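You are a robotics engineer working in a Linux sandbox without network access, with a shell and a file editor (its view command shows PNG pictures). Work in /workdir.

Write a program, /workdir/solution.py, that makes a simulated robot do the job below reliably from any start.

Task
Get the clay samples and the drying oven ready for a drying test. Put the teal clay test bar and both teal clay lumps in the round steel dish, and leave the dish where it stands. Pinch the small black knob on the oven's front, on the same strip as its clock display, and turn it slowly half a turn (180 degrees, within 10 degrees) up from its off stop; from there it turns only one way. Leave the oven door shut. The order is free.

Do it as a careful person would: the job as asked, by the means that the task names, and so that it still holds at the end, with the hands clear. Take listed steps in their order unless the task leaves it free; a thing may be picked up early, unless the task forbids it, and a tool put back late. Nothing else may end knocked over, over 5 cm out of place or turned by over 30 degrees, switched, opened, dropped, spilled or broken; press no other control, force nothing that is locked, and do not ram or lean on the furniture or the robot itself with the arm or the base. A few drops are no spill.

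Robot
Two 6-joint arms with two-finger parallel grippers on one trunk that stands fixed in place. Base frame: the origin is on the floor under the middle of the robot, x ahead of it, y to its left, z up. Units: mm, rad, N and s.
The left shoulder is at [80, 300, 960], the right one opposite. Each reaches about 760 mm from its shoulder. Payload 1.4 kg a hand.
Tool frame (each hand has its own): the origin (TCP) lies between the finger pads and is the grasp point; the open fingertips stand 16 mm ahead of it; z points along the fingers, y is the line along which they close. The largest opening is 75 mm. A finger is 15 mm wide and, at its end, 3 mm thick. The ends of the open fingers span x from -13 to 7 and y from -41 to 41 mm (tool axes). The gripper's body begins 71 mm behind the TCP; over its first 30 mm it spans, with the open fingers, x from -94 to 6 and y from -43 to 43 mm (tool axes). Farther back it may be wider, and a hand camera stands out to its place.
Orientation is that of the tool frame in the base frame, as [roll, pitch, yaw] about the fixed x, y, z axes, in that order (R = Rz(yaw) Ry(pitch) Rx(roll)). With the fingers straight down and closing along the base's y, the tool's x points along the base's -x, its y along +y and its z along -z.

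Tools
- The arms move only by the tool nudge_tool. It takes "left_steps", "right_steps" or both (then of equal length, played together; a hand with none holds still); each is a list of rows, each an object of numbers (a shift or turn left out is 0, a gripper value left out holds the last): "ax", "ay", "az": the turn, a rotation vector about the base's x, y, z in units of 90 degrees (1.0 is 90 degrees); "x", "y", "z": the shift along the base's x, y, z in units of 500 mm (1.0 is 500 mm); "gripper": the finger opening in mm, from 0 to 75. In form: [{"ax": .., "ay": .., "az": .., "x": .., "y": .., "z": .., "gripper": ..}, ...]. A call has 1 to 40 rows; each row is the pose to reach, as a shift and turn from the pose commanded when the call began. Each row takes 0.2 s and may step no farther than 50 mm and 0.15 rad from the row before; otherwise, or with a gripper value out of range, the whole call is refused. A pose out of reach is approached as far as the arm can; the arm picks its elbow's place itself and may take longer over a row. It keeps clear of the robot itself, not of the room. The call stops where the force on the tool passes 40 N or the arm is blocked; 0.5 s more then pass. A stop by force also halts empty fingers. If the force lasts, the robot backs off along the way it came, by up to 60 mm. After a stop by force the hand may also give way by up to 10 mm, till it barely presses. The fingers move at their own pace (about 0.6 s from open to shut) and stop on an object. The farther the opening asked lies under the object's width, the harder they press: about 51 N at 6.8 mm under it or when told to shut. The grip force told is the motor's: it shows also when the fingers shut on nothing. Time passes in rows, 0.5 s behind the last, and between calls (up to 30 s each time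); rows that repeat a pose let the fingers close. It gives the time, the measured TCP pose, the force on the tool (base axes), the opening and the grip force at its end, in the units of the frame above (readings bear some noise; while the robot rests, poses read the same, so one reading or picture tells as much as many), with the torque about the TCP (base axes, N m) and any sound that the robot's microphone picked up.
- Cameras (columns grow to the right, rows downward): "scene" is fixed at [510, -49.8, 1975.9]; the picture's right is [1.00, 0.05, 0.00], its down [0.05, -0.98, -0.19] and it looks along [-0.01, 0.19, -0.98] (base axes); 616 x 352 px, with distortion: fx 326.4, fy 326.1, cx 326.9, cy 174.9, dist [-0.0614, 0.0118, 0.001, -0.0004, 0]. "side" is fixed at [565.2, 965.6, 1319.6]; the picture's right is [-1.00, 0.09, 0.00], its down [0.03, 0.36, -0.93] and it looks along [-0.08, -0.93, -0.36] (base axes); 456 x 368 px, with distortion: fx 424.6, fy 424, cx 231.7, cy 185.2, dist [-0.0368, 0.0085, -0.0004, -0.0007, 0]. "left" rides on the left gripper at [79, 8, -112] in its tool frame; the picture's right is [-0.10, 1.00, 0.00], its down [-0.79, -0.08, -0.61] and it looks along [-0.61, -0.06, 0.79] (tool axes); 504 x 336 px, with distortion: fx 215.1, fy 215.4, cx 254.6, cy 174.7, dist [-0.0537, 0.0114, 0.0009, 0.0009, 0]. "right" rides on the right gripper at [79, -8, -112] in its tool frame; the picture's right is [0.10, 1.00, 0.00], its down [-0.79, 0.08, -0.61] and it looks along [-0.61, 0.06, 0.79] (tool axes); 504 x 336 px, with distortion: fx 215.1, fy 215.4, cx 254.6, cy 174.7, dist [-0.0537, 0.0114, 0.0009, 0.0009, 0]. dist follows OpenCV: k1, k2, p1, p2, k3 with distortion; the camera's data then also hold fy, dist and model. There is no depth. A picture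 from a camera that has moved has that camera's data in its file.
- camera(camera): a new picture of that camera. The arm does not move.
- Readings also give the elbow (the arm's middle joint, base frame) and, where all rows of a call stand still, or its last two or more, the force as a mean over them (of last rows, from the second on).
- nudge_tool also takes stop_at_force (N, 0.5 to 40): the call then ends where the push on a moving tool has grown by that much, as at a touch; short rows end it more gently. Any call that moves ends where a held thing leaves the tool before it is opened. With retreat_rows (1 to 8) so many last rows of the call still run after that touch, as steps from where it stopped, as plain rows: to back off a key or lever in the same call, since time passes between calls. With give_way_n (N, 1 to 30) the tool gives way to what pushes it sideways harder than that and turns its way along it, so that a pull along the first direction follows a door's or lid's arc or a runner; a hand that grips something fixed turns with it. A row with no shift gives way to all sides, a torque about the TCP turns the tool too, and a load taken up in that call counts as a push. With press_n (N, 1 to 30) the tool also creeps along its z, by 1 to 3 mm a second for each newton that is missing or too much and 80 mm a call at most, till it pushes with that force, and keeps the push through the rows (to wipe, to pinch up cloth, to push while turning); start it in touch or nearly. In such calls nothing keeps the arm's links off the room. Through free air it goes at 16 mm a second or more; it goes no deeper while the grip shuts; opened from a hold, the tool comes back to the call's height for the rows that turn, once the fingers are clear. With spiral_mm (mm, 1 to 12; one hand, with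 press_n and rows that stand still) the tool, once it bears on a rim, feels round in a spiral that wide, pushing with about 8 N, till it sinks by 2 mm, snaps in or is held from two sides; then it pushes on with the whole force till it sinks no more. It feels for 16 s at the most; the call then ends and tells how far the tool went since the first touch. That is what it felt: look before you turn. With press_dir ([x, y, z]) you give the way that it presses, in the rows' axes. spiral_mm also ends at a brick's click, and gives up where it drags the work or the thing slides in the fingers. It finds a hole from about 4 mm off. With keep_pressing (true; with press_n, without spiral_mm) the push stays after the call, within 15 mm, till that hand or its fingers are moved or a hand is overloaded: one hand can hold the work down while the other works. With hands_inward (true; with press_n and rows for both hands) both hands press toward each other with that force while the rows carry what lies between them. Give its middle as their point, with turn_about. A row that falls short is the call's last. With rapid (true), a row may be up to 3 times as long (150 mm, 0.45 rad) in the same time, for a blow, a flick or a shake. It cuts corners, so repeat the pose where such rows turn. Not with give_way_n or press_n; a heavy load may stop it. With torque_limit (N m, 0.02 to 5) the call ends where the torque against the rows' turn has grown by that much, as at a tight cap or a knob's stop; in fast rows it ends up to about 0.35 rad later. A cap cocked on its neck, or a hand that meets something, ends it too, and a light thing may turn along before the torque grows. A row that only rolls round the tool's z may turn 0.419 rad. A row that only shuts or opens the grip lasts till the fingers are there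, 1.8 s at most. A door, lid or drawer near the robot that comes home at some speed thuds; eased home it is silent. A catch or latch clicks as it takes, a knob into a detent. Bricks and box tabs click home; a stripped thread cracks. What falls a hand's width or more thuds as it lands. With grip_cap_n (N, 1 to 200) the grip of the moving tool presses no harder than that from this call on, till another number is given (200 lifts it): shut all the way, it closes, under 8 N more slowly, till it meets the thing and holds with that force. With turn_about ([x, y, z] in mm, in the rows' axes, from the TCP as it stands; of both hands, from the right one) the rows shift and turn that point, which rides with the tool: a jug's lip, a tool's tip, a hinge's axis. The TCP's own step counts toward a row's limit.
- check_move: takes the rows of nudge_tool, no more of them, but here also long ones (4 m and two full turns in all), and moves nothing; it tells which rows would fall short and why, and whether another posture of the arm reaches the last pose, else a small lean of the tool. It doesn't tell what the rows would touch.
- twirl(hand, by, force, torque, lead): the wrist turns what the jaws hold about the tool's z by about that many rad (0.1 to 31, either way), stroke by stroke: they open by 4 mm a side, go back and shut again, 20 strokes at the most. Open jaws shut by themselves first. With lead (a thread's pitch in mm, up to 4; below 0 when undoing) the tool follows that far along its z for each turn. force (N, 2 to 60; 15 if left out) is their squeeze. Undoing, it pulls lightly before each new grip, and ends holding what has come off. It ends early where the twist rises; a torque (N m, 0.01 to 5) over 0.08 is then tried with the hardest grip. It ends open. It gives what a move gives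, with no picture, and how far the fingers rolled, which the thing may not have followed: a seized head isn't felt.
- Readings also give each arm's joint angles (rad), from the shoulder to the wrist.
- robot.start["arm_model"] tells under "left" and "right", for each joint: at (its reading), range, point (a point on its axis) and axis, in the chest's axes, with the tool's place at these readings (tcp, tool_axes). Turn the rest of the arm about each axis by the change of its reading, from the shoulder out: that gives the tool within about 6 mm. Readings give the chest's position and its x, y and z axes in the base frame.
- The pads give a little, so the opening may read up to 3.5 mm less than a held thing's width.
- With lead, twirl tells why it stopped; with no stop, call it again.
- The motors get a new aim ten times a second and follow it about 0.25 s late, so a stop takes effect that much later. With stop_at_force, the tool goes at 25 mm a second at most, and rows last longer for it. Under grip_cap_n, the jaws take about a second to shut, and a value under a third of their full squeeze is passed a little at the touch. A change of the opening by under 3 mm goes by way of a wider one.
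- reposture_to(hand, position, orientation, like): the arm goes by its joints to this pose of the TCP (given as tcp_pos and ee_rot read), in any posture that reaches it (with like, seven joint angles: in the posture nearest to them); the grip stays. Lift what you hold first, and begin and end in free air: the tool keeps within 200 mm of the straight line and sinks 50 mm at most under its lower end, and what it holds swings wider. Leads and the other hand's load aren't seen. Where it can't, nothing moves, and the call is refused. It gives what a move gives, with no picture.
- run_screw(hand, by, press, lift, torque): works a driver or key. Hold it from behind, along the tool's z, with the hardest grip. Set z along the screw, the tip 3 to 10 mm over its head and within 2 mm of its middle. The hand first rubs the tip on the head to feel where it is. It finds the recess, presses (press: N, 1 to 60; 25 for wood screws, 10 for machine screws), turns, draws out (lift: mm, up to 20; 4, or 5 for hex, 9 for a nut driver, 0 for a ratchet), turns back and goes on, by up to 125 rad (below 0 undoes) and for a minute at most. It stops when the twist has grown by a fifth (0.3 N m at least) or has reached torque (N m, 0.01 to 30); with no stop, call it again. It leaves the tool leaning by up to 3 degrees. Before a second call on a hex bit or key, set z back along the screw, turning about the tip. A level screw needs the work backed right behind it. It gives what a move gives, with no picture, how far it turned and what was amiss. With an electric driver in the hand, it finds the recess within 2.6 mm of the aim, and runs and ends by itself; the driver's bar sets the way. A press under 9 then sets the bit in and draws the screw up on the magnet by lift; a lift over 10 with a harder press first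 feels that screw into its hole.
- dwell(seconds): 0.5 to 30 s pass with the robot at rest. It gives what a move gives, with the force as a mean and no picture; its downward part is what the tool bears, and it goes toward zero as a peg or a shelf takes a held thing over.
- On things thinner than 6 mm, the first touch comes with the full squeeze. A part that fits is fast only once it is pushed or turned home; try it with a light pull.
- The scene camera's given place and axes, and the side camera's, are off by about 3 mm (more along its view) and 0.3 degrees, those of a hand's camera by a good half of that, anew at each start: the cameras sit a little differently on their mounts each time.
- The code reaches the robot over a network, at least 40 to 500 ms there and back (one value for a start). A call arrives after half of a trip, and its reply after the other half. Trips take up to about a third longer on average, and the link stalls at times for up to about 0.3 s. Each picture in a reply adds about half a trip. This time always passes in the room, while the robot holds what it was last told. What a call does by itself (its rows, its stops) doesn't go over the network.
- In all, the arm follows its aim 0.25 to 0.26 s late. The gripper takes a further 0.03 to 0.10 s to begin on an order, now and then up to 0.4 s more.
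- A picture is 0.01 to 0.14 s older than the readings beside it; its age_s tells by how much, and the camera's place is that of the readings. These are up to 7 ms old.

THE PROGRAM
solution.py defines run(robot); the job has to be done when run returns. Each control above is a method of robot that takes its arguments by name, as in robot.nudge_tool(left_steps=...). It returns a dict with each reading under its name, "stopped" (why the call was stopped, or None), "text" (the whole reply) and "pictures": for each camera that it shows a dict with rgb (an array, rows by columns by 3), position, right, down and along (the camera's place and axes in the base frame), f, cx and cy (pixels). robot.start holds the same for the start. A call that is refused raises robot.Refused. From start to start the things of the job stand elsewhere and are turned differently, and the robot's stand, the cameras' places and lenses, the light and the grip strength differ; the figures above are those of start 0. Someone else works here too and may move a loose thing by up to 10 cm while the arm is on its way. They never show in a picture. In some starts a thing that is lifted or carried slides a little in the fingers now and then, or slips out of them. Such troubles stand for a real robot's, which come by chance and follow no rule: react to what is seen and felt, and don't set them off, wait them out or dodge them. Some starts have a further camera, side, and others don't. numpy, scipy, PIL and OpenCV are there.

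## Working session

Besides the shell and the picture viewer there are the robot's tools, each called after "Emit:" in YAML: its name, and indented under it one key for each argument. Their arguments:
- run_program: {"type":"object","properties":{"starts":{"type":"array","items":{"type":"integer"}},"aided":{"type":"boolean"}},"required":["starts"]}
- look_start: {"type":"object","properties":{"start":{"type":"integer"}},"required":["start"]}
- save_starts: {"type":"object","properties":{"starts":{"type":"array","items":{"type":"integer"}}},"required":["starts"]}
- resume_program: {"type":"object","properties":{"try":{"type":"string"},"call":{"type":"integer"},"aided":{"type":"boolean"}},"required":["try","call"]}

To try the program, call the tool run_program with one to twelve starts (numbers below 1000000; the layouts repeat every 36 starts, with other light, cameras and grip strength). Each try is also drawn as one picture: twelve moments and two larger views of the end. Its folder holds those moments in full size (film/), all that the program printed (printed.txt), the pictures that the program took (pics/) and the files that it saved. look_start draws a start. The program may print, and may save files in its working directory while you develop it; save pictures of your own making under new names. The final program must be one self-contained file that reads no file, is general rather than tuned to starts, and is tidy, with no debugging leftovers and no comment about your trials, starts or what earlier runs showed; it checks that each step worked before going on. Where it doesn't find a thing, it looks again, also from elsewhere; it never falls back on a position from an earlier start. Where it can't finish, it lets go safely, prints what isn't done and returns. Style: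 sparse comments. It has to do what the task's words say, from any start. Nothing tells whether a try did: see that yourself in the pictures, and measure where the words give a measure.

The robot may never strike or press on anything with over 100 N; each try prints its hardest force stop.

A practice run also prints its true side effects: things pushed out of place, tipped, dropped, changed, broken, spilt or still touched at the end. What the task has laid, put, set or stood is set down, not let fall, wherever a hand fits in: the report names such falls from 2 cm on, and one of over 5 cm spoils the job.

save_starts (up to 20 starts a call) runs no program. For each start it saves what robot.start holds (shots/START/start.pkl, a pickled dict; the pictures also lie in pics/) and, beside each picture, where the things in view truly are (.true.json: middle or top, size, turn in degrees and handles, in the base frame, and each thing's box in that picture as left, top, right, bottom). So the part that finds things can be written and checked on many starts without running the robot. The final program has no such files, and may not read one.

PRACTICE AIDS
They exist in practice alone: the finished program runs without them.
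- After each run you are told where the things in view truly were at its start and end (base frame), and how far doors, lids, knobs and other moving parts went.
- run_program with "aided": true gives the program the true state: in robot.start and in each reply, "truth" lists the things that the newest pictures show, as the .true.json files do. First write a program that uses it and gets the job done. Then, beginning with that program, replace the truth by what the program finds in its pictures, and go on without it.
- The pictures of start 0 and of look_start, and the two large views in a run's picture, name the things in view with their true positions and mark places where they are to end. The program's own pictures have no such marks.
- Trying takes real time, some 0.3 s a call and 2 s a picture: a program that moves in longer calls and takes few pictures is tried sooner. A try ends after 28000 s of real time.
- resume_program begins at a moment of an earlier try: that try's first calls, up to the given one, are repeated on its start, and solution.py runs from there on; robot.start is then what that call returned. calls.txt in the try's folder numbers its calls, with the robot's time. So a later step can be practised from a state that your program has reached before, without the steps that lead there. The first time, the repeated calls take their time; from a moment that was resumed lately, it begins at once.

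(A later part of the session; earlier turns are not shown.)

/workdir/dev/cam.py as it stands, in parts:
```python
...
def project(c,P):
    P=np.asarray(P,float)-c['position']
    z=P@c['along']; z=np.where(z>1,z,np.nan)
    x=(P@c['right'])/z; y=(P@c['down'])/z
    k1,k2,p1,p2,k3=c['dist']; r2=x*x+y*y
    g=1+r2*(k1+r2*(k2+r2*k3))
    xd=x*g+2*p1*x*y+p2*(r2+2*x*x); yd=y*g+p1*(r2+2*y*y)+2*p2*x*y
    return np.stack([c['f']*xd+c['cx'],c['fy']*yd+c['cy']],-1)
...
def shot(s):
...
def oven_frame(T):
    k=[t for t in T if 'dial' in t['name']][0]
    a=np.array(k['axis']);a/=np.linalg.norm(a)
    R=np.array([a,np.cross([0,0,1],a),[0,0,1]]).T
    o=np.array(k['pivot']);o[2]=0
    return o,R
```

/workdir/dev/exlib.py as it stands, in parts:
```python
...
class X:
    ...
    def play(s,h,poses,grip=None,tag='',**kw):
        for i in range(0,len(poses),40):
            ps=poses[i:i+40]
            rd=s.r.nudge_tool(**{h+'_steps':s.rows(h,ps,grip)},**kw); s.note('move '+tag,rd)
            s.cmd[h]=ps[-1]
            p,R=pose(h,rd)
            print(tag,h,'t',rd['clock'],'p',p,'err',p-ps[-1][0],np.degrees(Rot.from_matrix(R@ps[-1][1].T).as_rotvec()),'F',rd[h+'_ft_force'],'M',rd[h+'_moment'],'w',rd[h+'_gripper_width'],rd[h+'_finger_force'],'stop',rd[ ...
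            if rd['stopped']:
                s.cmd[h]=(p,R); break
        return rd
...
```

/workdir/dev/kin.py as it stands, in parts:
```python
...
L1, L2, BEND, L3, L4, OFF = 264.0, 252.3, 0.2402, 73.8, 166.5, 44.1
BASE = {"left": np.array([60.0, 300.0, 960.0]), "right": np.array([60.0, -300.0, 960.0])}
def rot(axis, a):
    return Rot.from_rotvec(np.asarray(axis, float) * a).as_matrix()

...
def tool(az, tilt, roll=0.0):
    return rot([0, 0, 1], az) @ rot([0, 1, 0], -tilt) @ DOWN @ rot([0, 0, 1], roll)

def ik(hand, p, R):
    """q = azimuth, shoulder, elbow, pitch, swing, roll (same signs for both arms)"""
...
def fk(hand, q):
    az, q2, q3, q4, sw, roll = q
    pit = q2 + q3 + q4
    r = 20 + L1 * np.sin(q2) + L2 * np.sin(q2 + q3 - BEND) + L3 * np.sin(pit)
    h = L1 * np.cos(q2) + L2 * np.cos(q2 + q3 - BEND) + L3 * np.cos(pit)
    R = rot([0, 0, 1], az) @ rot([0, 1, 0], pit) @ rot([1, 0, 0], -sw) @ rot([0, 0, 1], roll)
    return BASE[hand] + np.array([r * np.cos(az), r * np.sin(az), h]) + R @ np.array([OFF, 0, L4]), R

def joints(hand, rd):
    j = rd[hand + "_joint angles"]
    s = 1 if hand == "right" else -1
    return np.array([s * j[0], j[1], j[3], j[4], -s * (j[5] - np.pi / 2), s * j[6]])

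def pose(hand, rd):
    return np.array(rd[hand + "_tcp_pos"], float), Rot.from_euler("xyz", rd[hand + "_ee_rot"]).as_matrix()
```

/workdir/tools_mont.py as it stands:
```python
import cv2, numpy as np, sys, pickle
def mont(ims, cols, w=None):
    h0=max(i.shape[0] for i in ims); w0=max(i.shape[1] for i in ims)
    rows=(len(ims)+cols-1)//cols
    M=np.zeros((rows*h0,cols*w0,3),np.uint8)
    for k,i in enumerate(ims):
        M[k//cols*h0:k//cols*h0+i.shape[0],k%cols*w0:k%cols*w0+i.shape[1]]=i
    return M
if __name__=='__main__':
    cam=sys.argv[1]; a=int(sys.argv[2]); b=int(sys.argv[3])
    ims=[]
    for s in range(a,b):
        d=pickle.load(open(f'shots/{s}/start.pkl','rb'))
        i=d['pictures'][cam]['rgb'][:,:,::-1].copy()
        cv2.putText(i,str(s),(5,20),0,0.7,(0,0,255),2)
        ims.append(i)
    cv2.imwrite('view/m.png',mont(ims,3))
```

View /workdir/view/m.png

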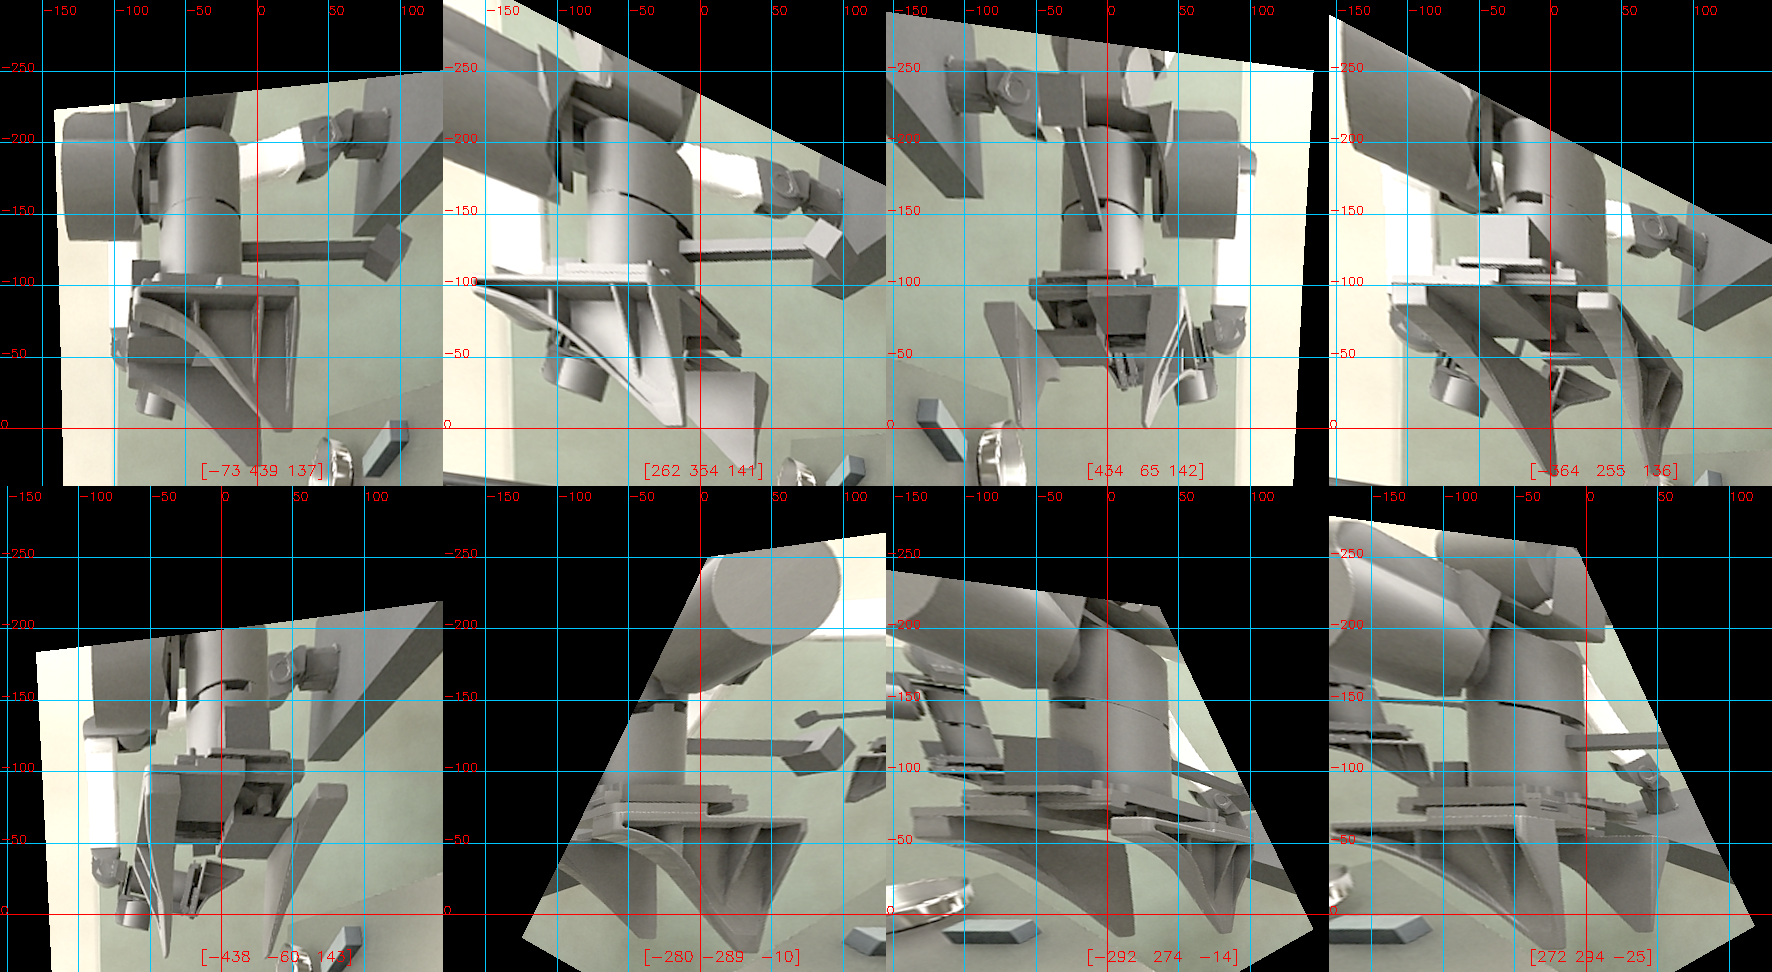

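```bash
cd /workdir; cat > dev/pnp.py <<'E'
import sys; sys.path.insert(0,'/workdir/dev'); sys.path.insert(0,'/workdir')
from cam import *
from kin import *
from tools_mont import mont
from scipy.ndimage import map_coordinates
np.set_printoptions(precision=2,suppress=True,linewidth=170)
def box(x,y,z): return np.array([[a,b,c] for a in x for b in y for c in z],float)
def ring(r,n=20):
    t=np.arange(n)*2*np.pi/n; return r*np.cos(t),r*np.sin(t)
G0=dict(dy0=251,dy1=358,dz0=950,dz1=1003,dx=0,kr=17,kd=16,fd=27,sb=915,sx=3,gz=1028,gx=-5,be=-225,br=-159,sr=-85,sl=405)
def shapes(T,G):
    o,R=oven_frame(T); W=lambda P:np.array(P,float)@R.T+o
    y,z=ring(G['kr'])
    knob=np.vstack([np.c_[0*y+x,y,z+972] for x in (0,-G['kd'])])
    S=[('disp',W(box([G['dx']],[G['dy0'],G['dy1']],[G['dz0'],G['dz1']])),1),('knob',W(knob),1),
       ('fin',W(box([-G['kd'],-G['fd']],[-4.5,4.5],[956,988])),1)]
    for t in T:
        c=np.array(t['centre'])
        if 'bar' in t['name']: S.append(('bar',box([-50,50],[-15,15],[900,925])@rot([0,0,1],np.radians(t['yaw'])).T+[c[0],c[1],0],1))
        if 'lump' in t['name']:
            S.append(('lump',np.vstack([np.c_[ring(r,12)+(np.full(12,z),)] for r,z in((10,901),(20,908),(19,916),(9,924))])+[c[0],c[1],0],.3))
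        if 'dish' in t['name']:
            S.append(('dish',np.vstack([np.c_[ring(r,36)+(np.full(36,z),)] for r,z in((64,900),(74,942))])+[c[0],c[1],0],0))
    Ls=[('sb',W([[G['sx'],-75,G['sb']],[G['sx'],395,G['sb']]]),W([G['sx'],0,900])-W([G['sx'],0,910]),1),
        ('gap',W([[G['gx'],-75,G['gz']],[G['gx'],395,G['gz']]]),np.array([0,0,-10.]),1),
        ('be',W([[G['be'],-150,900],[G['be'],900,900]]),W([0,0,0])-W([10,0,0]),0),
        ('br',W([[-215,G['br'],900],[-20,G['br'],900]]),W([0,0,0])-W([0,10,0]),0)]
    return S,Ls
def handmask(c,h,p,R,w):
    m=np.zeros(c['rgb'].shape[:2],np.uint8)
    parts=[box([-94,7],[-45,45],[-71,-100])]
    for s in (1,-1):
        f=np.array([[7.5,0,16.5],[7.5,3,16.5],[-5,0,16.5],[-5,3,16.5],[7,6,-9],[7,23,-45],[7,23,-65],[7,0,-65],[-94,0,-57],[-94,0,-65],[-94,12,-65],[-50,14,-38]],float)
        f[:,1]=s*(f[:,1]+w/2); parts.append(f)
    parts.append(box([7,-20],[w/2-36,w/2+23],[-59,-72]))
    for f in parts:
        cv2.fillConvexPoly(m,cv2.convexHull(project(c,f@R.T+p).round().astype(np.int32)),1)
    m[300:,140:370]=1
    return cv2.dilate(m,np.ones((11,11),np.uint8))
def moved(c,d,piv):
    Q=Rot.from_rotvec(d[3:]).as_matrix(); o=dict(c)
    o['position']=Q@(c['position']-piv)+piv+d[:3]
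    for k in('right','down','along'): o[k]=Q@c[k]
    return o
def visible(c,P): 
    d=P-c['position']; return d@c['along']>0.5*np.linalg.norm(d,axis=-1)
def outline(c,S,Ls,step=5,keep=None):
    out=[];hulls=[]
    for k,(n,V,w) in enumerate(S):
        if not visible(c,V).all(): continue
        uv=project(c,V); idx=cv2.convexHull(uv.astype(np.float32),returnPoints=False,clockwise=False)[:,0]
        hulls.append((n,uv[idx].astype(np.float32),np.linalg.norm(V.mean(0)-c['position'])))
        if not w: continue
        a=uv[idx];b=np.roll(a,-1,0);ln=np.linalg.norm(b-a,axis=1);cs=np.r_[0,np.cumsum(ln)]
        t=np.linspace(0,cs[-1],max(int(cs[-1]/step),12),endpoint=False)+1; t=t%cs[-1]; j=np.searchsorted(cs,t,'right')-1; f=(t-cs[j])/ln[j]
        e=(b-a)[j]/ln[j,None]; nn=np.c_[e[:,1],-e[:,0]]; nn*=np.sign(((a[j]-a.mean(0))*nn).sum(1))[:,None]
        i0,i1=idx[j],np.roll(idx,-1)[j]
        for m in range(len(t)): out.append((n,('S',k,i0[m],i1[m],f[m]),V[i0[m]]*(1-f[m])+V[i1[m]]*f[m],nn[m],w,1,hulls[-1][2],len(hulls)-1))
    for k,(n,V,dark,pol) in enumerate(Ls):
        N=int(np.linalg.norm(V[1]-V[0])/10); f=np.linspace(0,1,N); P=V[0]+f[:,None]*(V[1]-V[0]); ok=visible(c,P); P=P[ok]; f=f[ok]
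        if not len(P): continue
        u=project(c,P); e=project(c,P+(V[1]-V[0])*1e-3)-u; e/=np.linalg.norm(e,axis=1)[:,None]; nn=np.c_[e[:,1],-e[:,0]]
        nn*=-np.sign(((project(c,P+dark*.1)-u)*nn).sum(1))[:,None]
        for m in range(len(P)): out.append((n,('L',k,0,1,f[m]),P[m],nn[m],.7,pol if n!='gap' else -1,np.linalg.norm(P[m]-c['position']),-1))
    res=[]
    for o in out:
        u=project(c,o[2])
        if not any(j!=o[7] and (hd<o[6]+30) and cv2.pointPolygonTest(hh,(float(u[0]),float(u[1])),True)>(-2) for j,(hn,hh,hd) in enumerate(hulls)): res.append(o)
    return res
def jac(c,P,piv):
    u=project(c,P); E=np.diag([.1]*3+[1e-3]*3)
    return u,np.stack([(project(moved(c,e,piv),P)-u)/e.sum() for e in E],-1)
def logim(c):
    g=c['rgb'].astype(np.float32).mean(2); return np.log(g+8)
def fit(c0,S,Ls,mask,piv,C,d0=None,rng=np.random.default_rng(0)):
    L=logim(c0); H,W=L.shape; Ci=np.linalg.inv(C); d0=np.zeros(6) if d0 is None else d0
    d=d0.copy(); cov=C.copy(); free=(1-mask).astype(np.float32)
    for sg in (6,5,4,3,2.5,2,1.5):
        B=cv2.GaussianBlur(L*free,(0,0),sg)/(cv2.GaussianBlur(free,(0,0),sg)+1e-3)
        gx=cv2.Sobel(B,cv2.CV_32F,1,0)/8*sg*2.5*free; gy=cv2.Sobel(B,cv2.CV_32F,0,1)/8*sg*2.5*free
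        c=moved(c0,d,piv); O=outline(c,S,Ls,7)
        P=np.array([o[2] for o in O]); n=np.array([o[3] for o in O]); w=np.array([o[4] for o in O]); pol=np.array([o[5] for o in O])
        u,J=jac(c,P,piv+d[:3])
        X=rng.multivariate_normal(np.zeros(6),cov,2500); X[0]=0
        U=(u+np.einsum('mij,nj->nmi',J,X)).astype(np.float32)
        ax=cv2.remap(gx,U,None,cv2.INTER_LINEAR); ay=cv2.remap(gy,U,None,cv2.INTER_LINEAR)
        g=ax*n[:,0]+ay*n[:,1]; tg=abs(ax*n[:,1]-ay*n[:,0]); g=np.where(pol==0,abs(g)*.7,g*pol)-.5*tg
        sc=np.tanh(g/.4)@w-.5*np.einsum('ni,ij,nj->n',X+d-d0,Ci,X+d-d0)
        el=X[np.argsort(-sc)[:60]]; d=d+el.mean(0); cov=np.cov(el.T)*1.5+C*.003
    B=cv2.GaussianBlur(L,(0,0),.7)
    for rg in (6,4,3,3):
        c=moved(c0,d,piv); O=outline(c,S,Ls,4)
        P=np.array([o[2] for o in O]); n=np.array([o[3] for o in O]); w=np.array([o[4] for o in O]); pol=np.array([o[5] for o in O])
        u,J=jac(c,P,piv+d[:3]); A=np.einsum('mi,mij->mj',n,J)
        t=np.arange(-rg-1,rg+1.01,.25); U=(u[:,None]+t[None,:,None]*n[:,None]).astype(np.float32)
        pr=cv2.remap(B,U,None,cv2.INTER_CUBIC); ok=cv2.remap(free,U,None,cv2.INTER_NEAREST).min(1)>0
        g=pr[:,8:]-pr[:,:-8]; g=np.where(pol[:,None]==0,abs(g),g*pol[:,None]); t=t[4:-4]
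        k=np.argmax(g*np.exp(-.5*(t/rg)**2),1); r=t[k]; st=g[np.arange(len(k)),k]
        w=w*ok*np.clip(st/.2,0,1)**2*(abs(r)<rg)
        x=np.zeros(6)
        for it in range(5):
            ww=w/(1+((r-A@x)/1.2)**2)/2
            Hh=A.T@(A*ww[:,None]); x=np.linalg.solve(Hh+Ci,A.T@(ww*r)-Ci@(d-d0))
        d=d+x
    return d,Hh,[(o[0],o[1],u[i]+r[i]*n[i],n[i],w[i],r[i]-A[i]@x) for i,o in enumerate(O)]
def show(c,M):
    im=c['rgb'][:,:,::-1].copy()
    for n,_,e,nn,w,r in M:
        p=e-r*nn
        cv2.circle(im,(int(p[0]+.5),int(p[1]+.5)),1,(0,255,0) if w>.1 and abs(r)<1.5 else (0,0,255),-1)
    return im
def pics(run):
    log=pickle.load(open(f'/workdir/runs/{run}/log.pkl','rb'))
    for k,(tag,rd) in enumerate(log):
        if 'left_tcp_pos' in rd: st=rd
        for h in('left','right'):
            if tag.startswith('pic '+h): yield h,rd['pictures'][h],st
if __name__=='__main__':
    import os
    G=pickle.load(open('/workdir/dev/G.pkl','rb')) if os.path.exists('/workdir/dev/G.pkl') else G0
    res=[];ims=[]
    for s in (0,1,3,10):
        _,T=shot(s); S,Ls=shapes(T,G)
        for h,c,st in pics(f'005_start{s}'):
            p,R=pose(h,st); m=handmask(c,h,p,R,st[h+'_gripper_width'])
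            d,Hh,M=fit(c,S,Ls,m,p,np.diag([7.]*3+[.045]*3)**2)
            good=[x for x in M if x[4]>.1 and abs(x[5])<1.5]
            res.append(dict(s=s,h=h,c={k:v for k,v in c.items() if k!='rgb'},st={k:v for k,v in st.items() if k!='pictures'},d=d,H=Hh,M=M))
            print(s,h,d[:3],np.degrees(d[3:]),len(good),sum(x[4]>0 for x in M))
            ims.append(show(c,M))
    pickle.dump(res,open('/workdir/dev/res.pkl','wb'))
    cv2.imwrite('/workdir/view/m.png',mont(ims[1::11],3))
E
time python3 dev/pnp.py > dev/pnp.txt; head -48 dev/pnp.txt
```

```text
0 right [12.33  0.33 -3.37] [-2.76  2.14  2.85] 111 125
0 right [10.11 -0.42 -2.1 ] [-3.85  2.83  3.42] 167 170
0 right [ 0.95 -3.14 -3.69] [-4.23  2.54  1.51] 144 163
0 right [ 5.97 -8.1  -5.89] [-5.47  2.16  2.15] 106 124
0 right [  5.11   0.85 -13.33] [-2.98  1.55  1.4 ] 96 130
0 right [11.55 -6.11  5.7 ] [-4.29  3.35  3.85] 150 162
0 right [ 0.96 -0.78 -7.29] [-2.82  2.05  2.13] 123 157
0 right [ 6.3  -3.75 -4.27] [-5.24  2.39  2.16] 132 147
0 right [ 7.14 -5.   -3.9 ] [-5.04  1.93  1.28] 155 184
0 right [ 6.39  0.09 -4.44] [-5.69  2.24  1.77] 134 149
0 right [ 6.63  5.21 -8.15] [-2.72 -0.55  2.47] 168 176
0 right [ 7.21 -2.67 -2.26] [-4.85  2.62  2.4 ] 162 172
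0 right [-0.11 -0.9  -5.68] [-3.43  1.91  1.45] 118 144
0 right [ 1.16 -1.79 -4.8 ] [-3.3   3.17  1.42] 130 154
0 right [10.41 -2.64  0.58] [-4.96  3.03  3.07] 170 175
0 right [ 6.72 -3.91 -5.42] [-5.4   0.45  1.15] 137 176
0 left [-0.06  2.28  4.49] [2.48 2.31 0.48] 157 203
0 left [0.25 4.34 3.15] [2.65 2.28 0.49] 108 132
0 left [-2.31  5.4   1.13] [-0.17  2.93  0.22] 149 201
0 left [-1.42 -0.59 -4.99] [0.77 0.8  0.46] 141 194
0 left [ 3.1   1.96 -5.49] [-0.1   2.86  0.48] 139 186
0 left [3.99 2.64 7.26] [ 2.17  3.2  -0.03] 135 153
0 left [ 2.27 -1.76 -0.96] [1.3  2.53 0.13] 92 138
0 left [-1.09  2.93  0.58] [0.74 1.64 0.65] 145 197
0 left [-5.27  1.83  4.72] [1.76 3.73 1.44] 140 201
0 left [0.51 5.54 2.26] [ 2.24  1.48 -0.69] 131 151
0 left [0.75 1.76 2.27] [2.56 2.43 0.71] 117 135
0 left [-0.48  1.73 10.13] [0.43 4.58 0.1 ] 132 175
0 left [-3.56 -5.33  6.93] [1.65 4.2  2.68] 160 205
0 left [0.12 2.25 0.29] [0.78 2.42 0.26] 134 160
0 left [-0.53  1.52 15.39] [1.17 5.16 0.07] 170 198
0 left [ 1.53  2.8  -0.63] [1.15 2.14 0.84] 155 202
1 right [-0.28 -3.75 -2.89] [ 0.14  2.38 -0.46] 206 243
1 right [ 1.77 -2.7   1.3 ] [ 0.06  2.89 -0.72] 130 151
1 right [ 1.57 -4.5   6.12] [ 2.06  4.61 -1.2 ] 128 166
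1 right [ 0.16 -3.77  4.42] [ 1.3   5.28 -1.33] 133 174
1 right [ 5.15 -4.92  2.55] [ 0.39  2.92 -0.42] 148 217
1 right [-1.27 -1.85  0.86] [ 1.06  1.85 -1.26] 132 180
1 right [  3.3  -18.15  -4.07] [2.65 1.93 2.53] 104 141
1 right [-0.97 -5.49 -3.88] [ 1.18  1.   -1.06] 157 186
1 right [ 0.59 -2.68  1.5 ] [-0.56  2.98 -1.06] 155 184
1 right [-0.52 -0.07  4.6 ] [ 1.38  4.37 -1.18] 100 151
1 right [-0.31 -1.51 -3.22] [-0.46  2.08 -1.32] 146 179
1 right [ 5.97 -0.42  6.21] [ 1.53  5.21 -0.84] 200 219
1 right [ 4.04 -2.92  2.87] [ 1.81  3.93 -0.87] 166 179
1 right [ 3.58  1.41 -1.74] [-0.66  2.85 -1.22] 122 158
1 right [-4.08  0.45 -5.37] [ 0.09  0.74 -0.66] 126 180
1 right [-1.11 -1.04 -4.81] [ 0.96  1.59 -0.75] 201 223
real	0m32.189s
user	0m59.454s
sys	0m2.230s
```

View /workdir/view/m.png

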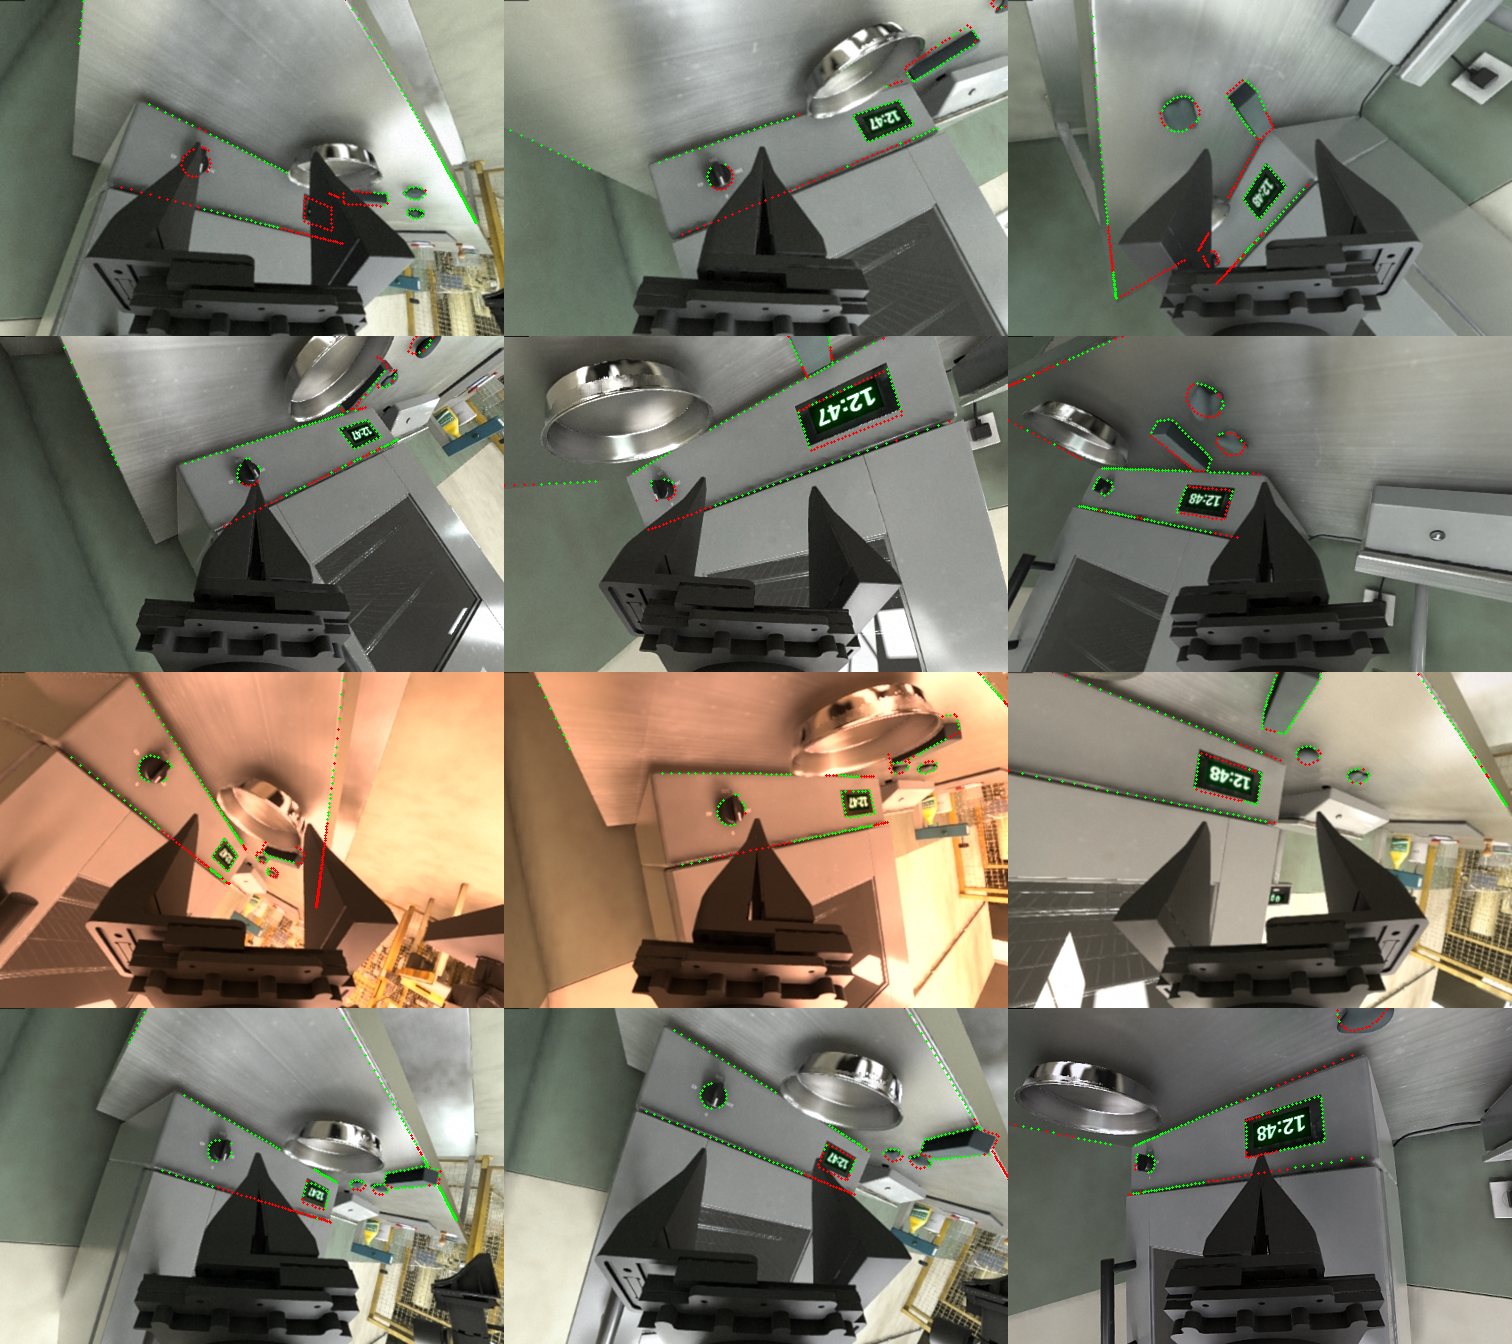

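```bash
cd /workdir; cat > dev/ba.py <<'E'
from pnp import *
import os
G=dict(G0); G.update(dz0=946,dz1=998,dx=-1)
if os.path.exists('/workdir/dev/G.pkl'): G=pickle.load(open('/workdir/dev/G.pkl','rb'))
keys=['dy0','dy1','dz0','dz1','dx','kr','kd','fd','sb','sx','gz','gx','be','br']
def P3(T,G,ids):
    S,Ls=shapes(T,G)
    return np.array([(lambda V:V[i]*(1-f)+V[j]*f)(S[k][1] if t=='S' else Ls[k][1]) for t,k,i,j,f in ids])
data=[]
for s in (0,1,3,10):
    _,T=shot(s)
    for h,c,st in pics(f'005_start{s}'):
        p,R=pose(h,st); data.append([T,c,handmask(c,h,p,R,st[h+'_gripper_width']),p,np.diag([7.]*3+[.045]*3)**2,s,h,st])
for s in range(40):
    d,T=shot(s); c=d['pictures']['scene']; o,R=oven_frame(T)
    if ((c['position']-o)@R)[0]<-250: data.append([T,c,np.zeros(c['rgb'].shape[:2],np.uint8),c['position'],np.diag([3.]*3+[.004]*3)**2,s,'scene',None])
for it in range(4):
    N=np.eye(len(keys))/9; b=np.zeros(len(keys)); res=[]; stat={}
    for T,c,m,p,C,s,h,st in data:
        S,Ls=shapes(T,G); d,Hh,M=fit(c,S,Ls,m,p,C)
        res.append(dict(s=s,h=h,c={k:v for k,v in c.items() if k!='rgb'},st=st and {k:v for k,v in st.items() if k!='pictures'},d=d,H=Hh,M=M))
        M=[x for x in M if x[4]>.05]
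        for x in M: stat.setdefault((h=='scene',x[0]),[]).append(x[5])
        ids=[x[1] for x in M]; n=np.array([x[3] for x in M]); r=np.array([x[5] for x in M]); w=np.array([x[4] for x in M])/(1+(r/1.2)**2)/2
        cc=moved(c,d,p); P=P3(T,G,ids); u,J=jac(cc,P,p+d[:3]); A=np.einsum('mi,mij->mj',n,J)
        B=np.stack([((project(cc,P3(T,{**G,k:G[k]+.1},ids))-u)*n).sum(1)/.1 for k in keys],1)
        Ci=np.linalg.inv(C); Hi=np.linalg.inv(A.T@(A*w[:,None])+Ci); AB=A.T@(B*w[:,None])
        N+=B.T@(B*w[:,None])-AB.T@Hi@AB; b+=B.T@(w*r)-AB.T@Hi@(A.T@(w*r)-Ci@d)
    x=np.linalg.solve(N,b)
    for k,v in zip(keys,x): G[k]+=v*1.3
    print({k:round(float(G[k]),1) for k in keys})
print({k:(round(float(np.median(v)),2),round(float(np.median(np.abs(v))),2)) for k,v in stat.items()})
pickle.dump(G,open('/workdir/dev/G.pkl','wb')); pickle.dump(res,open('/workdir/dev/res.pkl','wb'))
E
cd dev; time python3 ba.py; python3 ba.py
```

```text
{'dy0': 250.6, 'dy1': 359.1, 'dz0': 944.8, 'dz1': 998.3, 'dx': 0.2, 'kr': 16.6, 'kd': 14.9, 'fd': 25.5, 'sb': 918.4, 'sx': -1.4, 'gz': 1028.4, 'gx': -6.1, 'be': -226.7, 'br': -158.7}
{'dy0': 250.7, 'dy1': 359.4, 'dz0': 944.8, 'dz1': 998.3, 'dx': 0.3, 'kr': 16.6, 'kd': 15.1, 'fd': 25.4, 'sb': 919.0, 'sx': -2.2, 'gz': 1028.5, 'gx': -7.1, 'be': -227.1, 'br': -158.6}
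{'dy0': 250.7, 'dy1': 359.4, 'dz0': 944.8, 'dz1': 998.3, 'dx': 0.3, 'kr': 16.6, 'kd': 15.2, 'fd': 25.4, 'sb': 919.1, 'sx': -2.5, 'gz': 1028.5, 'gx': -7.6, 'be': -227.3, 'br': -158.6}
{'dy0': 250.7, 'dy1': 359.4, 'dz0': 944.8, 'dz1': 998.3, 'dx': 0.3, 'kr': 16.6, 'kd': 15.3, 'fd': 25.4, 'sb': 919.1, 'sx': -2.6, 'gz': 1028.5, 'gx': -7.9, 'be': -227.3, 'br': -158.6}
{(False, 'disp'): (-0.0, 0.24), (False, 'knob'): (-0.01, 0.25), (False, 'fin'): (-0.03, 0.48), (False, 'sb'): (0.0, 0.24), (False, 'gap'): (-0.01, 0.25), (False, 'be'): (-0.01, 0.24), (False, 'bar'): (-0.3, 0.5), (False, 'lump'): (-0.05, 1.0), (False, 'br'): (0.01, 0.29), (True, 'disp'): (-0.24, 0.25), (True, 'knob'): (-0.03, 0.24), (True, 'fin'): (-0.24, 0.26), (True, 'bar'): (-0.26, 0.27), (True, 'lump'): (-0.49, 0.77), (True, 'gap'): (-0.99, 1.42), (True, 'be'): (0.01, 0.25), (True, 'br'): (-0.01, 0.25), (True, 'sb'): (0.77, 0.98)}
{'dy0': 250.7, 'dy1': 359.4, 'dz0': 944.8, 'dz1': 998.3, 'dx': 0.3, 'kr': 16.6, 'kd': 15.2, 'fd': 25.4, 'sb': 919.1, 'sx': -2.6, 'gz': 1028.5, 'gx': -8.1, 'be': -227.3, 'br': -158.6}
{'dy0': 250.7, 'dy1': 359.4, 'dz0': 944.8, 'dz1': 998.3, 'dx': 0.3, 'kr': 16.6, 'kd': 15.2, 'fd': 25.4, 'sb': 919.1, 'sx': -2.6, 'gz': 1028.5, 'gx': -8.2, 'be': -227.3, 'br': -158.6}
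{'dy0': 250.7, 'dy1': 359.4, 'dz0': 944.8, 'dz1': 998.3, 'dx': 0.2, 'kr': 16.6, 'kd': 15.2, 'fd': 25.4, 'sb': 919.1, 'sx': -2.7, 'gz': 1028.5, 'gx': -8.3, 'be': -227.3, 'br': -158.6}
{'dy0': 250.8, 'dy1': 359.4, 'dz0': 944.8, 'dz1': 998.3, 'dx': 0.3, 'kr': 16.6, 'kd': 15.2, 'fd': 25.4, 'sb': 919.1, 'sx': -2.6, 'gz': 1028.5, 'gx': -8.3, 'be': -227.3, 'br': -158.6}
{(False, 'disp'): (-0.0, 0.23), (False, 'knob'): (-0.01, 0.25), (False, 'fin'): (-0.01, 0.5), (False, 'sb'): (0.0, 0.24), (False, 'gap'): (-0.01, 0.25), (False, 'be'): (-0.01, 0.24), (False, 'bar'): (-0.29, 0.49), (False, 'lump'): (-0.06, 1.0), (False, 'br'): (0.0, 0.29), (True, 'disp'): (-0.24, 0.26), (True, 'knob'): (-0.21, 0.25), (True, 'fin'): (-0.25, 0.27), (True, 'bar'): (-0.27, 0.28), (True, 'lump'): (-0.49, 0.76), (True, 'gap'): (-1.01, 1.26), (True, 'be'): (0.01, 0.24), (True, 'br'): (-0.01, 0.24), (True, 'sb'): (0.77, 0.99)}
real	2m49.642s
user	5m7.431s
sys	0m11.105s
```

```bash
cd /workdir/dev; cat > em.py <<'E'
from pnp import *
res=[r for r in pickle.load(open('res.pkl','rb')) if r['h']!='scene']
def Jq(h,q):
    p,R=fk(h,q); J=[]
    for i in range(6):
        e=np.zeros(6); e[i]=1e-4; p2,R2=fk(h,q+e); J.append(np.r_[p2-p,Rot.from_matrix(R2@R.T).as_rotvec()]/1e-4)
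    return np.array(J).T
def skew(v): return np.array([[0,-v[2],v[1]],[v[2],0,-v[0]],[-v[1],v[0],0]])
def grav(h,q):
    # potential energy gradient, rough masses
    def U(q):
        az,q2,q3,q4,sw,ro=q; p,R=fk(h,q)
        ze=L1*np.cos(q2); zw=ze+L2*np.cos(q2+q3-BEND); z5=zw+L3*np.cos(q2+q3+q4)
        zh=(p+R@[-40,0,-95])[2]
        return 9.81e-3*(1.5*ze/2+1.0*(ze+zw)/2+.45*(zw+z5)/2+.4*z5+.8*zh)
    return np.array([-(U(q+e*1e-4)-U(q))/1e-4 for e in np.eye(6)])
rows=[]
for r in res:
    h=r['h']; q=joints(h,r['st']); p,R=pose(h,r['st']); J=Jq(h,q); lever=r['c']['position']-p
    Mt=np.block([[R,skew(lever)@R],[np.zeros((3,3)),R]])
    F=np.r_[np.array(r['st'][h+'_ft_force'])*1e-3,r['st'][h+'_moment']]
    rows.append(dict(g=(r['s'],h),J=J,M=Mt,tau=grav(h,q),d=r['d'],H=r['H'],q=q,fr=J.T@F))
groups=sorted(set(r['g'] for r in rows))
def solve(name,shared,sl):
    ns=shared(rows[0]).shape[1]; n=12*len(groups)+ns
    pr=np.r_[np.tile(np.r_[[.05]*6,[1.5]*3,[.003]*3],len(groups)),[.05]*ns]
    ws=np.ones(len(rows))
    for it in range(6):
        N=np.diag(1/pr**2); b=np.zeros(n); st=[]
        for r,w in zip(rows,ws):
            A=np.zeros((6,n)); k=12*groups.index(r['g']); A[:,k:k+6]=r['J']; A[:,k+6:k+12]=r['M']
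            if ns: A[:,-ns:]=shared(r)
            W=np.linalg.inv(np.linalg.inv(r['H']+np.eye(6)*1e-4)+r['J']@np.diag(sl**2)@r['J'].T+np.diag([.5]*3+[.001]*3)**2)
            N+=w*A.T@W@A; b+=w*A.T@W@r['d']; st.append((A,W))
        x=np.linalg.solve(N,b); E=np.array([r['d']-A@x for r,(A,W) in zip(rows,st)])
        chi=np.array([e@W@e for e,(A,W) in zip(E,st)]); ws=1/(1+chi/15)
    print(name,'chi',np.median(chi).round(1),'med|e|*1.5 pos',1.5*np.median(abs(E[:,:3]),0),'rot',1.5*np.degrees(np.median(abs(E[:,3:]),0)),'shared deg',np.degrees(x[12*len(groups):]))
    return x,E
sl=np.radians([.2,.2,.2,.3,.3,.3])
x,E=solve('offsets',lambda r:np.zeros((6,0)),sl)
x,E=solve('+sag',lambda r:r['J']*r['tau'],sl)
x,E=solve('+sign',lambda r:r['J']*np.tanh(r['tau']/.05),sl)
x,E=solve('+fric',lambda r:r['J']*r['fr'],sl)
x,E=solve('all',lambda r:np.hstack([r['J']*r['tau'],r['J']*np.tanh(r['tau']/.05),r['J']*r['fr']]),sl)
for i,g in enumerate(groups): print(g,np.degrees(x[12*i:12*i+6]),x[12*i+6:12*i+9],np.degrees(x[12*i+9:12*i+12]))
print(np.array([r['tau'] for r in rows]).mean(0),np.array([r['tau'] for r in rows]).std(0))
import matplotlib; 
E
python3 em.py 2>&1 | tail -20
```

```text
offsets chi 3.6 med|e|*1.5 pos [1.64 1.71 2.29] rot [0.18 0.66 0.26] shared deg []
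+sag chi 3.2 med|e|*1.5 pos [1.57 1.78 2.05] rot [0.18 0.62 0.26] shared deg [ 0.    0.05 -0.1   1.15 -0.26  1.98]
+sign chi 3.6 med|e|*1.5 pos [1.62 1.69 2.3 ] rot [0.17 0.65 0.25] shared deg [ 0.    0.48 -0.82  1.06 -0.06  0.24]
+fric chi 3.2 med|e|*1.5 pos [1.61 1.72 2.01] rot [0.18 0.68 0.25] shared deg [ 0.05  0.13 -0.11  0.07 -0.06  0.16]
all chi 3.0 med|e|*1.5 pos [1.59 1.81 2.11] rot [0.17 0.64 0.25] shared deg [ 0.    0.06 -0.06  1.1   0.   -0.01  0.    0.04 -0.76  0.37 -0.04  0.23  0.04  0.13 -0.13  0.13 -0.03  0.11]
(0, 'left') [-0.24  1.09 -1.75  2.03  1.54  0.41] [-1.33 -0.53 -2.11] [-0.09 -0.02  0.01]
(0, 'right') [ 0.26  2.08 -2.83  2.59 -1.26 -4.6 ] [-2.02  0.25  3.21] [ 0.05 -0.01 -0.02]
(1, 'left') [ 0.36  0.97 -0.87  1.8  -0.1  -0.87] [-1.38 -0.57 -0.13] [ 0.08 -0.08  0.01]
(1, 'right') [-0.34  0.45 -0.66  0.8   0.23  1.1 ] [ 0.83  0.4  -0.48] [ 0.   -0.2  -0.01]
(3, 'left') [ 0.09 -0.73  0.16 -0.57 -0.08 -1.9 ] [ 1.35  1.67 -1.46] [ 0.04 -0.22 -0.05]
(3, 'right') [-0.01 -1.09  1.56 -2.39 -0.26  1.94] [ 1.2   3.19 -1.68] [ 0.04 -0.19 -0.08]
(10, 'left') [ 0.21 -0.74  0.9  -1.04 -1.4   3.13] [ 0.43  0.09 -2.13] [-0.17 -0.19  0.01]
(10, 'right') [ 0.15 -1.99  2.73 -2.85  0.32  0.97] [-0.39 -0.23 -0.14] [ 0.06 -0.1   0.01]
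[ 0.    9.75  6.22  0.98  0.01 -0.  ] [0.   1.43 0.28 0.2  0.15 0.01]
Traceback (most recent call last):
  File "/workdir/dev/em.py", line 47, in <module>
    import matplotlib;
    ^^^^^^^^^^^^^^^^^
ModuleNotFoundError: No module named 'matplotlib'
```

```bash
cd /workdir/dev; sed -i '/^import matplotlib/d' em.py; cat >> em.py <<'E'
sh=lambda r:np.hstack([r['J']*r['tau'],r['J']*r['fr']])
for k in (0,.3,.6): x,E=solve(str(k),sh,sl*k)
x,E=solve('',sh,sl*.5)
# residuals in joint space, shrunk
Z=[]
for r,e in zip(rows,E):
    Hq=r['J'].T@r['H']@r['J']; P=np.linalg.inv(Hq+np.eye(6)/np.radians(.4)**2); Z.append(np.degrees(P@r['J'].T@r['H']@e))
print(np.array(Z).std(0),1.5*np.median(np.abs(Z),0))
print(np.median([np.sqrt(np.diag(np.linalg.inv(r['H']+np.eye(6)*1e-4))) for r in rows],0)*[1,1,1,57,57,57])
X=np.array([np.degrees(x[12*i:12*i+6]) for i in range(8)]); print(X)
for i,g in enumerate(groups):
    for p,t in (([398,0,886],0),([600,0,915],40),([690,0,972],55)):
        p=np.array(p,float)+[0,BASE[g[1]][1],0]; q=ik(g[1],p,tool(0,np.radians(t))); print(g,(Jq(g[1],q)@x[12*i:12*i+6])*[1,1,1,57,57,57],end=' ')
    print()
E
python3 em.py 2>&1 | tail -23
```

```text
[ 0.    9.75  6.22  0.98  0.01 -0.  ] [0.   1.43 0.28 0.2  0.15 0.01]
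0 chi 12.8 med|e|*1.5 pos [1.58 1.56 2.12] rot [0.19 0.7  0.26] shared deg [ 0.    0.02 -0.06  0.62 -0.1   2.66  0.03  0.06 -0.05  0.03  0.    0.07]
0.3 chi 7.4 med|e|*1.5 pos [1.48 1.62 2.02] rot [0.18 0.66 0.24] shared deg [ 0.    0.04 -0.11  0.87 -0.1   2.74  0.04  0.09 -0.09  0.08 -0.04  0.09]
0.6 chi 4.6 med|e|*1.5 pos [1.56 1.71 2.07] rot [0.17 0.62 0.25] shared deg [ 0.    0.05 -0.14  1.06 -0.13  2.46  0.04  0.11 -0.12  0.11 -0.05  0.11]
 chi 5.3 med|e|*1.5 pos [1.54 1.66 2.05] rot [0.17 0.63 0.24] shared deg [ 0.    0.04 -0.13  1.01 -0.12  2.6   0.04  0.11 -0.11  0.11 -0.05  0.1 ]
[0.25 0.18 0.28 0.27 0.28 0.4 ] [0.18 0.13 0.14 0.17 0.16 0.22]
[0.97 1.08 1.45 0.16 0.46 0.21]
[[-0.23  1.04 -1.67  2.1   1.5   0.45]
 [ 0.24  1.86 -2.64  2.84 -1.22 -4.65]
 [ 0.36  1.15 -1.24  2.3  -0.08 -0.86]
 [-0.33  0.72 -1.1   1.29  0.22  1.11]
 [ 0.09 -0.61  0.01 -0.33 -0.05 -1.89]
 [-0.03 -0.74  1.02 -1.87 -0.21  1.91]
 [ 0.19 -0.53  0.52 -0.58 -1.4   3.11]
 [ 0.14 -1.54  2.12 -2.32  0.38  0.97]]
(0, 'left') [-1.15  3.34  1.62  1.49  1.47 -0.68] (0, 'left') [-1.01  2.52 -3.17  1.43  1.47  0.38] (0, 'left') [-1.06  2.16 -5.06  1.22  1.47  0.73] 
(0, 'right') [-0.04 -5.7   1.03 -1.22  2.04  4.87] (0, 'right') [ 0.05 -4.85 -5.85 -3.91  2.04  3.  ] (0, 'right') [-0.15 -4.47 -8.73 -4.49  2.04  1.9 ] 
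(1, 'left') [-4.44  1.25 -0.31 -0.08  2.2   1.22] (1, 'left') [-3.78  2.53 -7.3  -0.61  2.2   0.97] (1, 'left') [-2.96  3.1  -9.95 -0.75  2.2   0.79] 
(1, 'right') [-0.38 -0.49  0.83  0.22  0.9  -1.44] (1, 'right') [-0.32 -1.66 -2.14  0.87  0.9  -1.04] (1, 'right') [-0.39 -2.19 -3.34  1.03  0.9  -0.79] 
(3, 'left') [ 2.1  -1.09  3.09 -0.05 -0.92  1.97] (3, 'left') [ 1.64 -0.79  6.14 -1.25 -0.92  1.5 ] (3, 'left') [ 0.84 -0.65  7.38 -1.57 -0.92  1.12] 
(3, 'right') [ 3.26  0.69 -0.9  -0.21 -1.57 -1.93] (3, 'right') [ 2.84  0.6   4.03  1.06 -1.57 -1.62] (3, 'right') [ 2.39  0.56  5.85  1.43 -1.57 -1.29] 
(10, 'left') [ 0.3  -0.58  0.68 -1.4  -0.58 -2.9 ] (10, 'left') [ 0.19  0.08  2.66  0.92 -0.58 -3.08] (10, 'left') [ 0.06  0.38  3.49  1.73 -0.58 -2.73] 
(10, 'right') [ 0.27  2.66 -0.56  0.38 -1.73 -0.83] (10, 'right') [ 0.15  3.14  5.28  0.91 -1.73 -0.36] (10, 'right') [ 0.24  3.35  7.71  1.01 -1.73 -0.11] 
```

```bash
cd /workdir/dev; cat > fr.py <<'E'
from pnp import *
import re
for s in (0,1,3,10):
    log=pickle.load(open(f'/workdir/runs/005_start{s}/log.pkl','rb'))
    mv=[rd for t,rd in log if t.startswith('move')]
    L=[l for l in open(f'/workdir/runs/005_start{s}/printed.txt') if ' err ' in l]
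    prev={};Dd={'left':[],'right':[]}
    for l,rd in zip(L,mv):
        h='left' if 'left' in l else 'right'
        v=[np.array(x.split(),float) for x in re.findall(r'\[([^\],]+)\]',l)]
        p,R=pose(h,rd); qc=ik(h,p-v[1],Rot.from_rotvec(-np.radians(v[2])).as_matrix()@R); q=joints(h,rd)
        if h in prev: Dd[h].append((np.degrees(qc-prev[h]),np.degrees(q-qc)))
        prev[h]=qc
    for h in Dd:
        d=np.array([a for a,b in Dd[h]]); e=np.array([b for a,b in Dd[h]])
        o=[]
        for j in range(6):
            a=e[d[:,j]>2,j]; b=e[d[:,j]<-2,j]; o.append(((b.mean()-a.mean())/2,(a.mean()+b.mean())/2,np.r_[a-a.mean(),b-b.mean()].std()))
        o=np.array(o); print(s,h,'band',o[:,0],'bias',o[:,1],'sd',o[:,2])
E
python3 fr.py
```

```text
0 left band [0.21 0.77 0.68 0.4  0.39 0.32] bias [ 0.    0.13  0.07 -0.03  0.04  0.03] sd [0.09 0.29 0.39 0.35 0.16 0.16]
0 right band [0.17 0.56 0.25 0.31 0.36 0.31] bias [ 0.02  0.01  0.    0.01 -0.05  0.1 ] sd [0.21 0.35 0.49 0.32 0.17 0.2 ]
1 left band [0.13 0.62 0.43 0.31 0.42 0.3 ] bias [ 0.02  0.15 -0.02 -0.05  0.01  0.16] sd [0.17 0.32 0.52 0.31 0.2  0.2 ]
1 right band [0.19 0.77 0.54 0.35 0.35 0.37] bias [ 0.09 -0.05  0.    0.09 -0.09  0.08] sd [0.19 0.36 0.58 0.35 0.19 0.21]
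3 left band [0.14 0.61 0.4  0.47 0.44 0.36] bias [ 0.01  0.13 -0.04  0.05  0.03 -0.01] sd [0.09 0.28 0.56 0.4  0.13 0.14]
3 right band [0.16 0.83 0.79 0.36 0.27 0.35] bias [ 0.1  -0.04  0.22 -0.12 -0.08  0.01] sd [0.14 0.28 0.54 0.32 0.27 0.16]
10 left band [0.21 0.61 0.38 0.31 0.38 0.23] bias [-0.02  0.01  0.1  -0.06  0.04 -0.  ] sd [0.09 0.19 0.27 0.26 0.17 0.14]
10 right band [0.11 0.57 0.33 0.41 0.26 0.31] bias [ 0.03  0.06  0.01  0.12 -0.02  0.06] sd [0.08 0.21 0.38 0.32 0.16 0.16]
```

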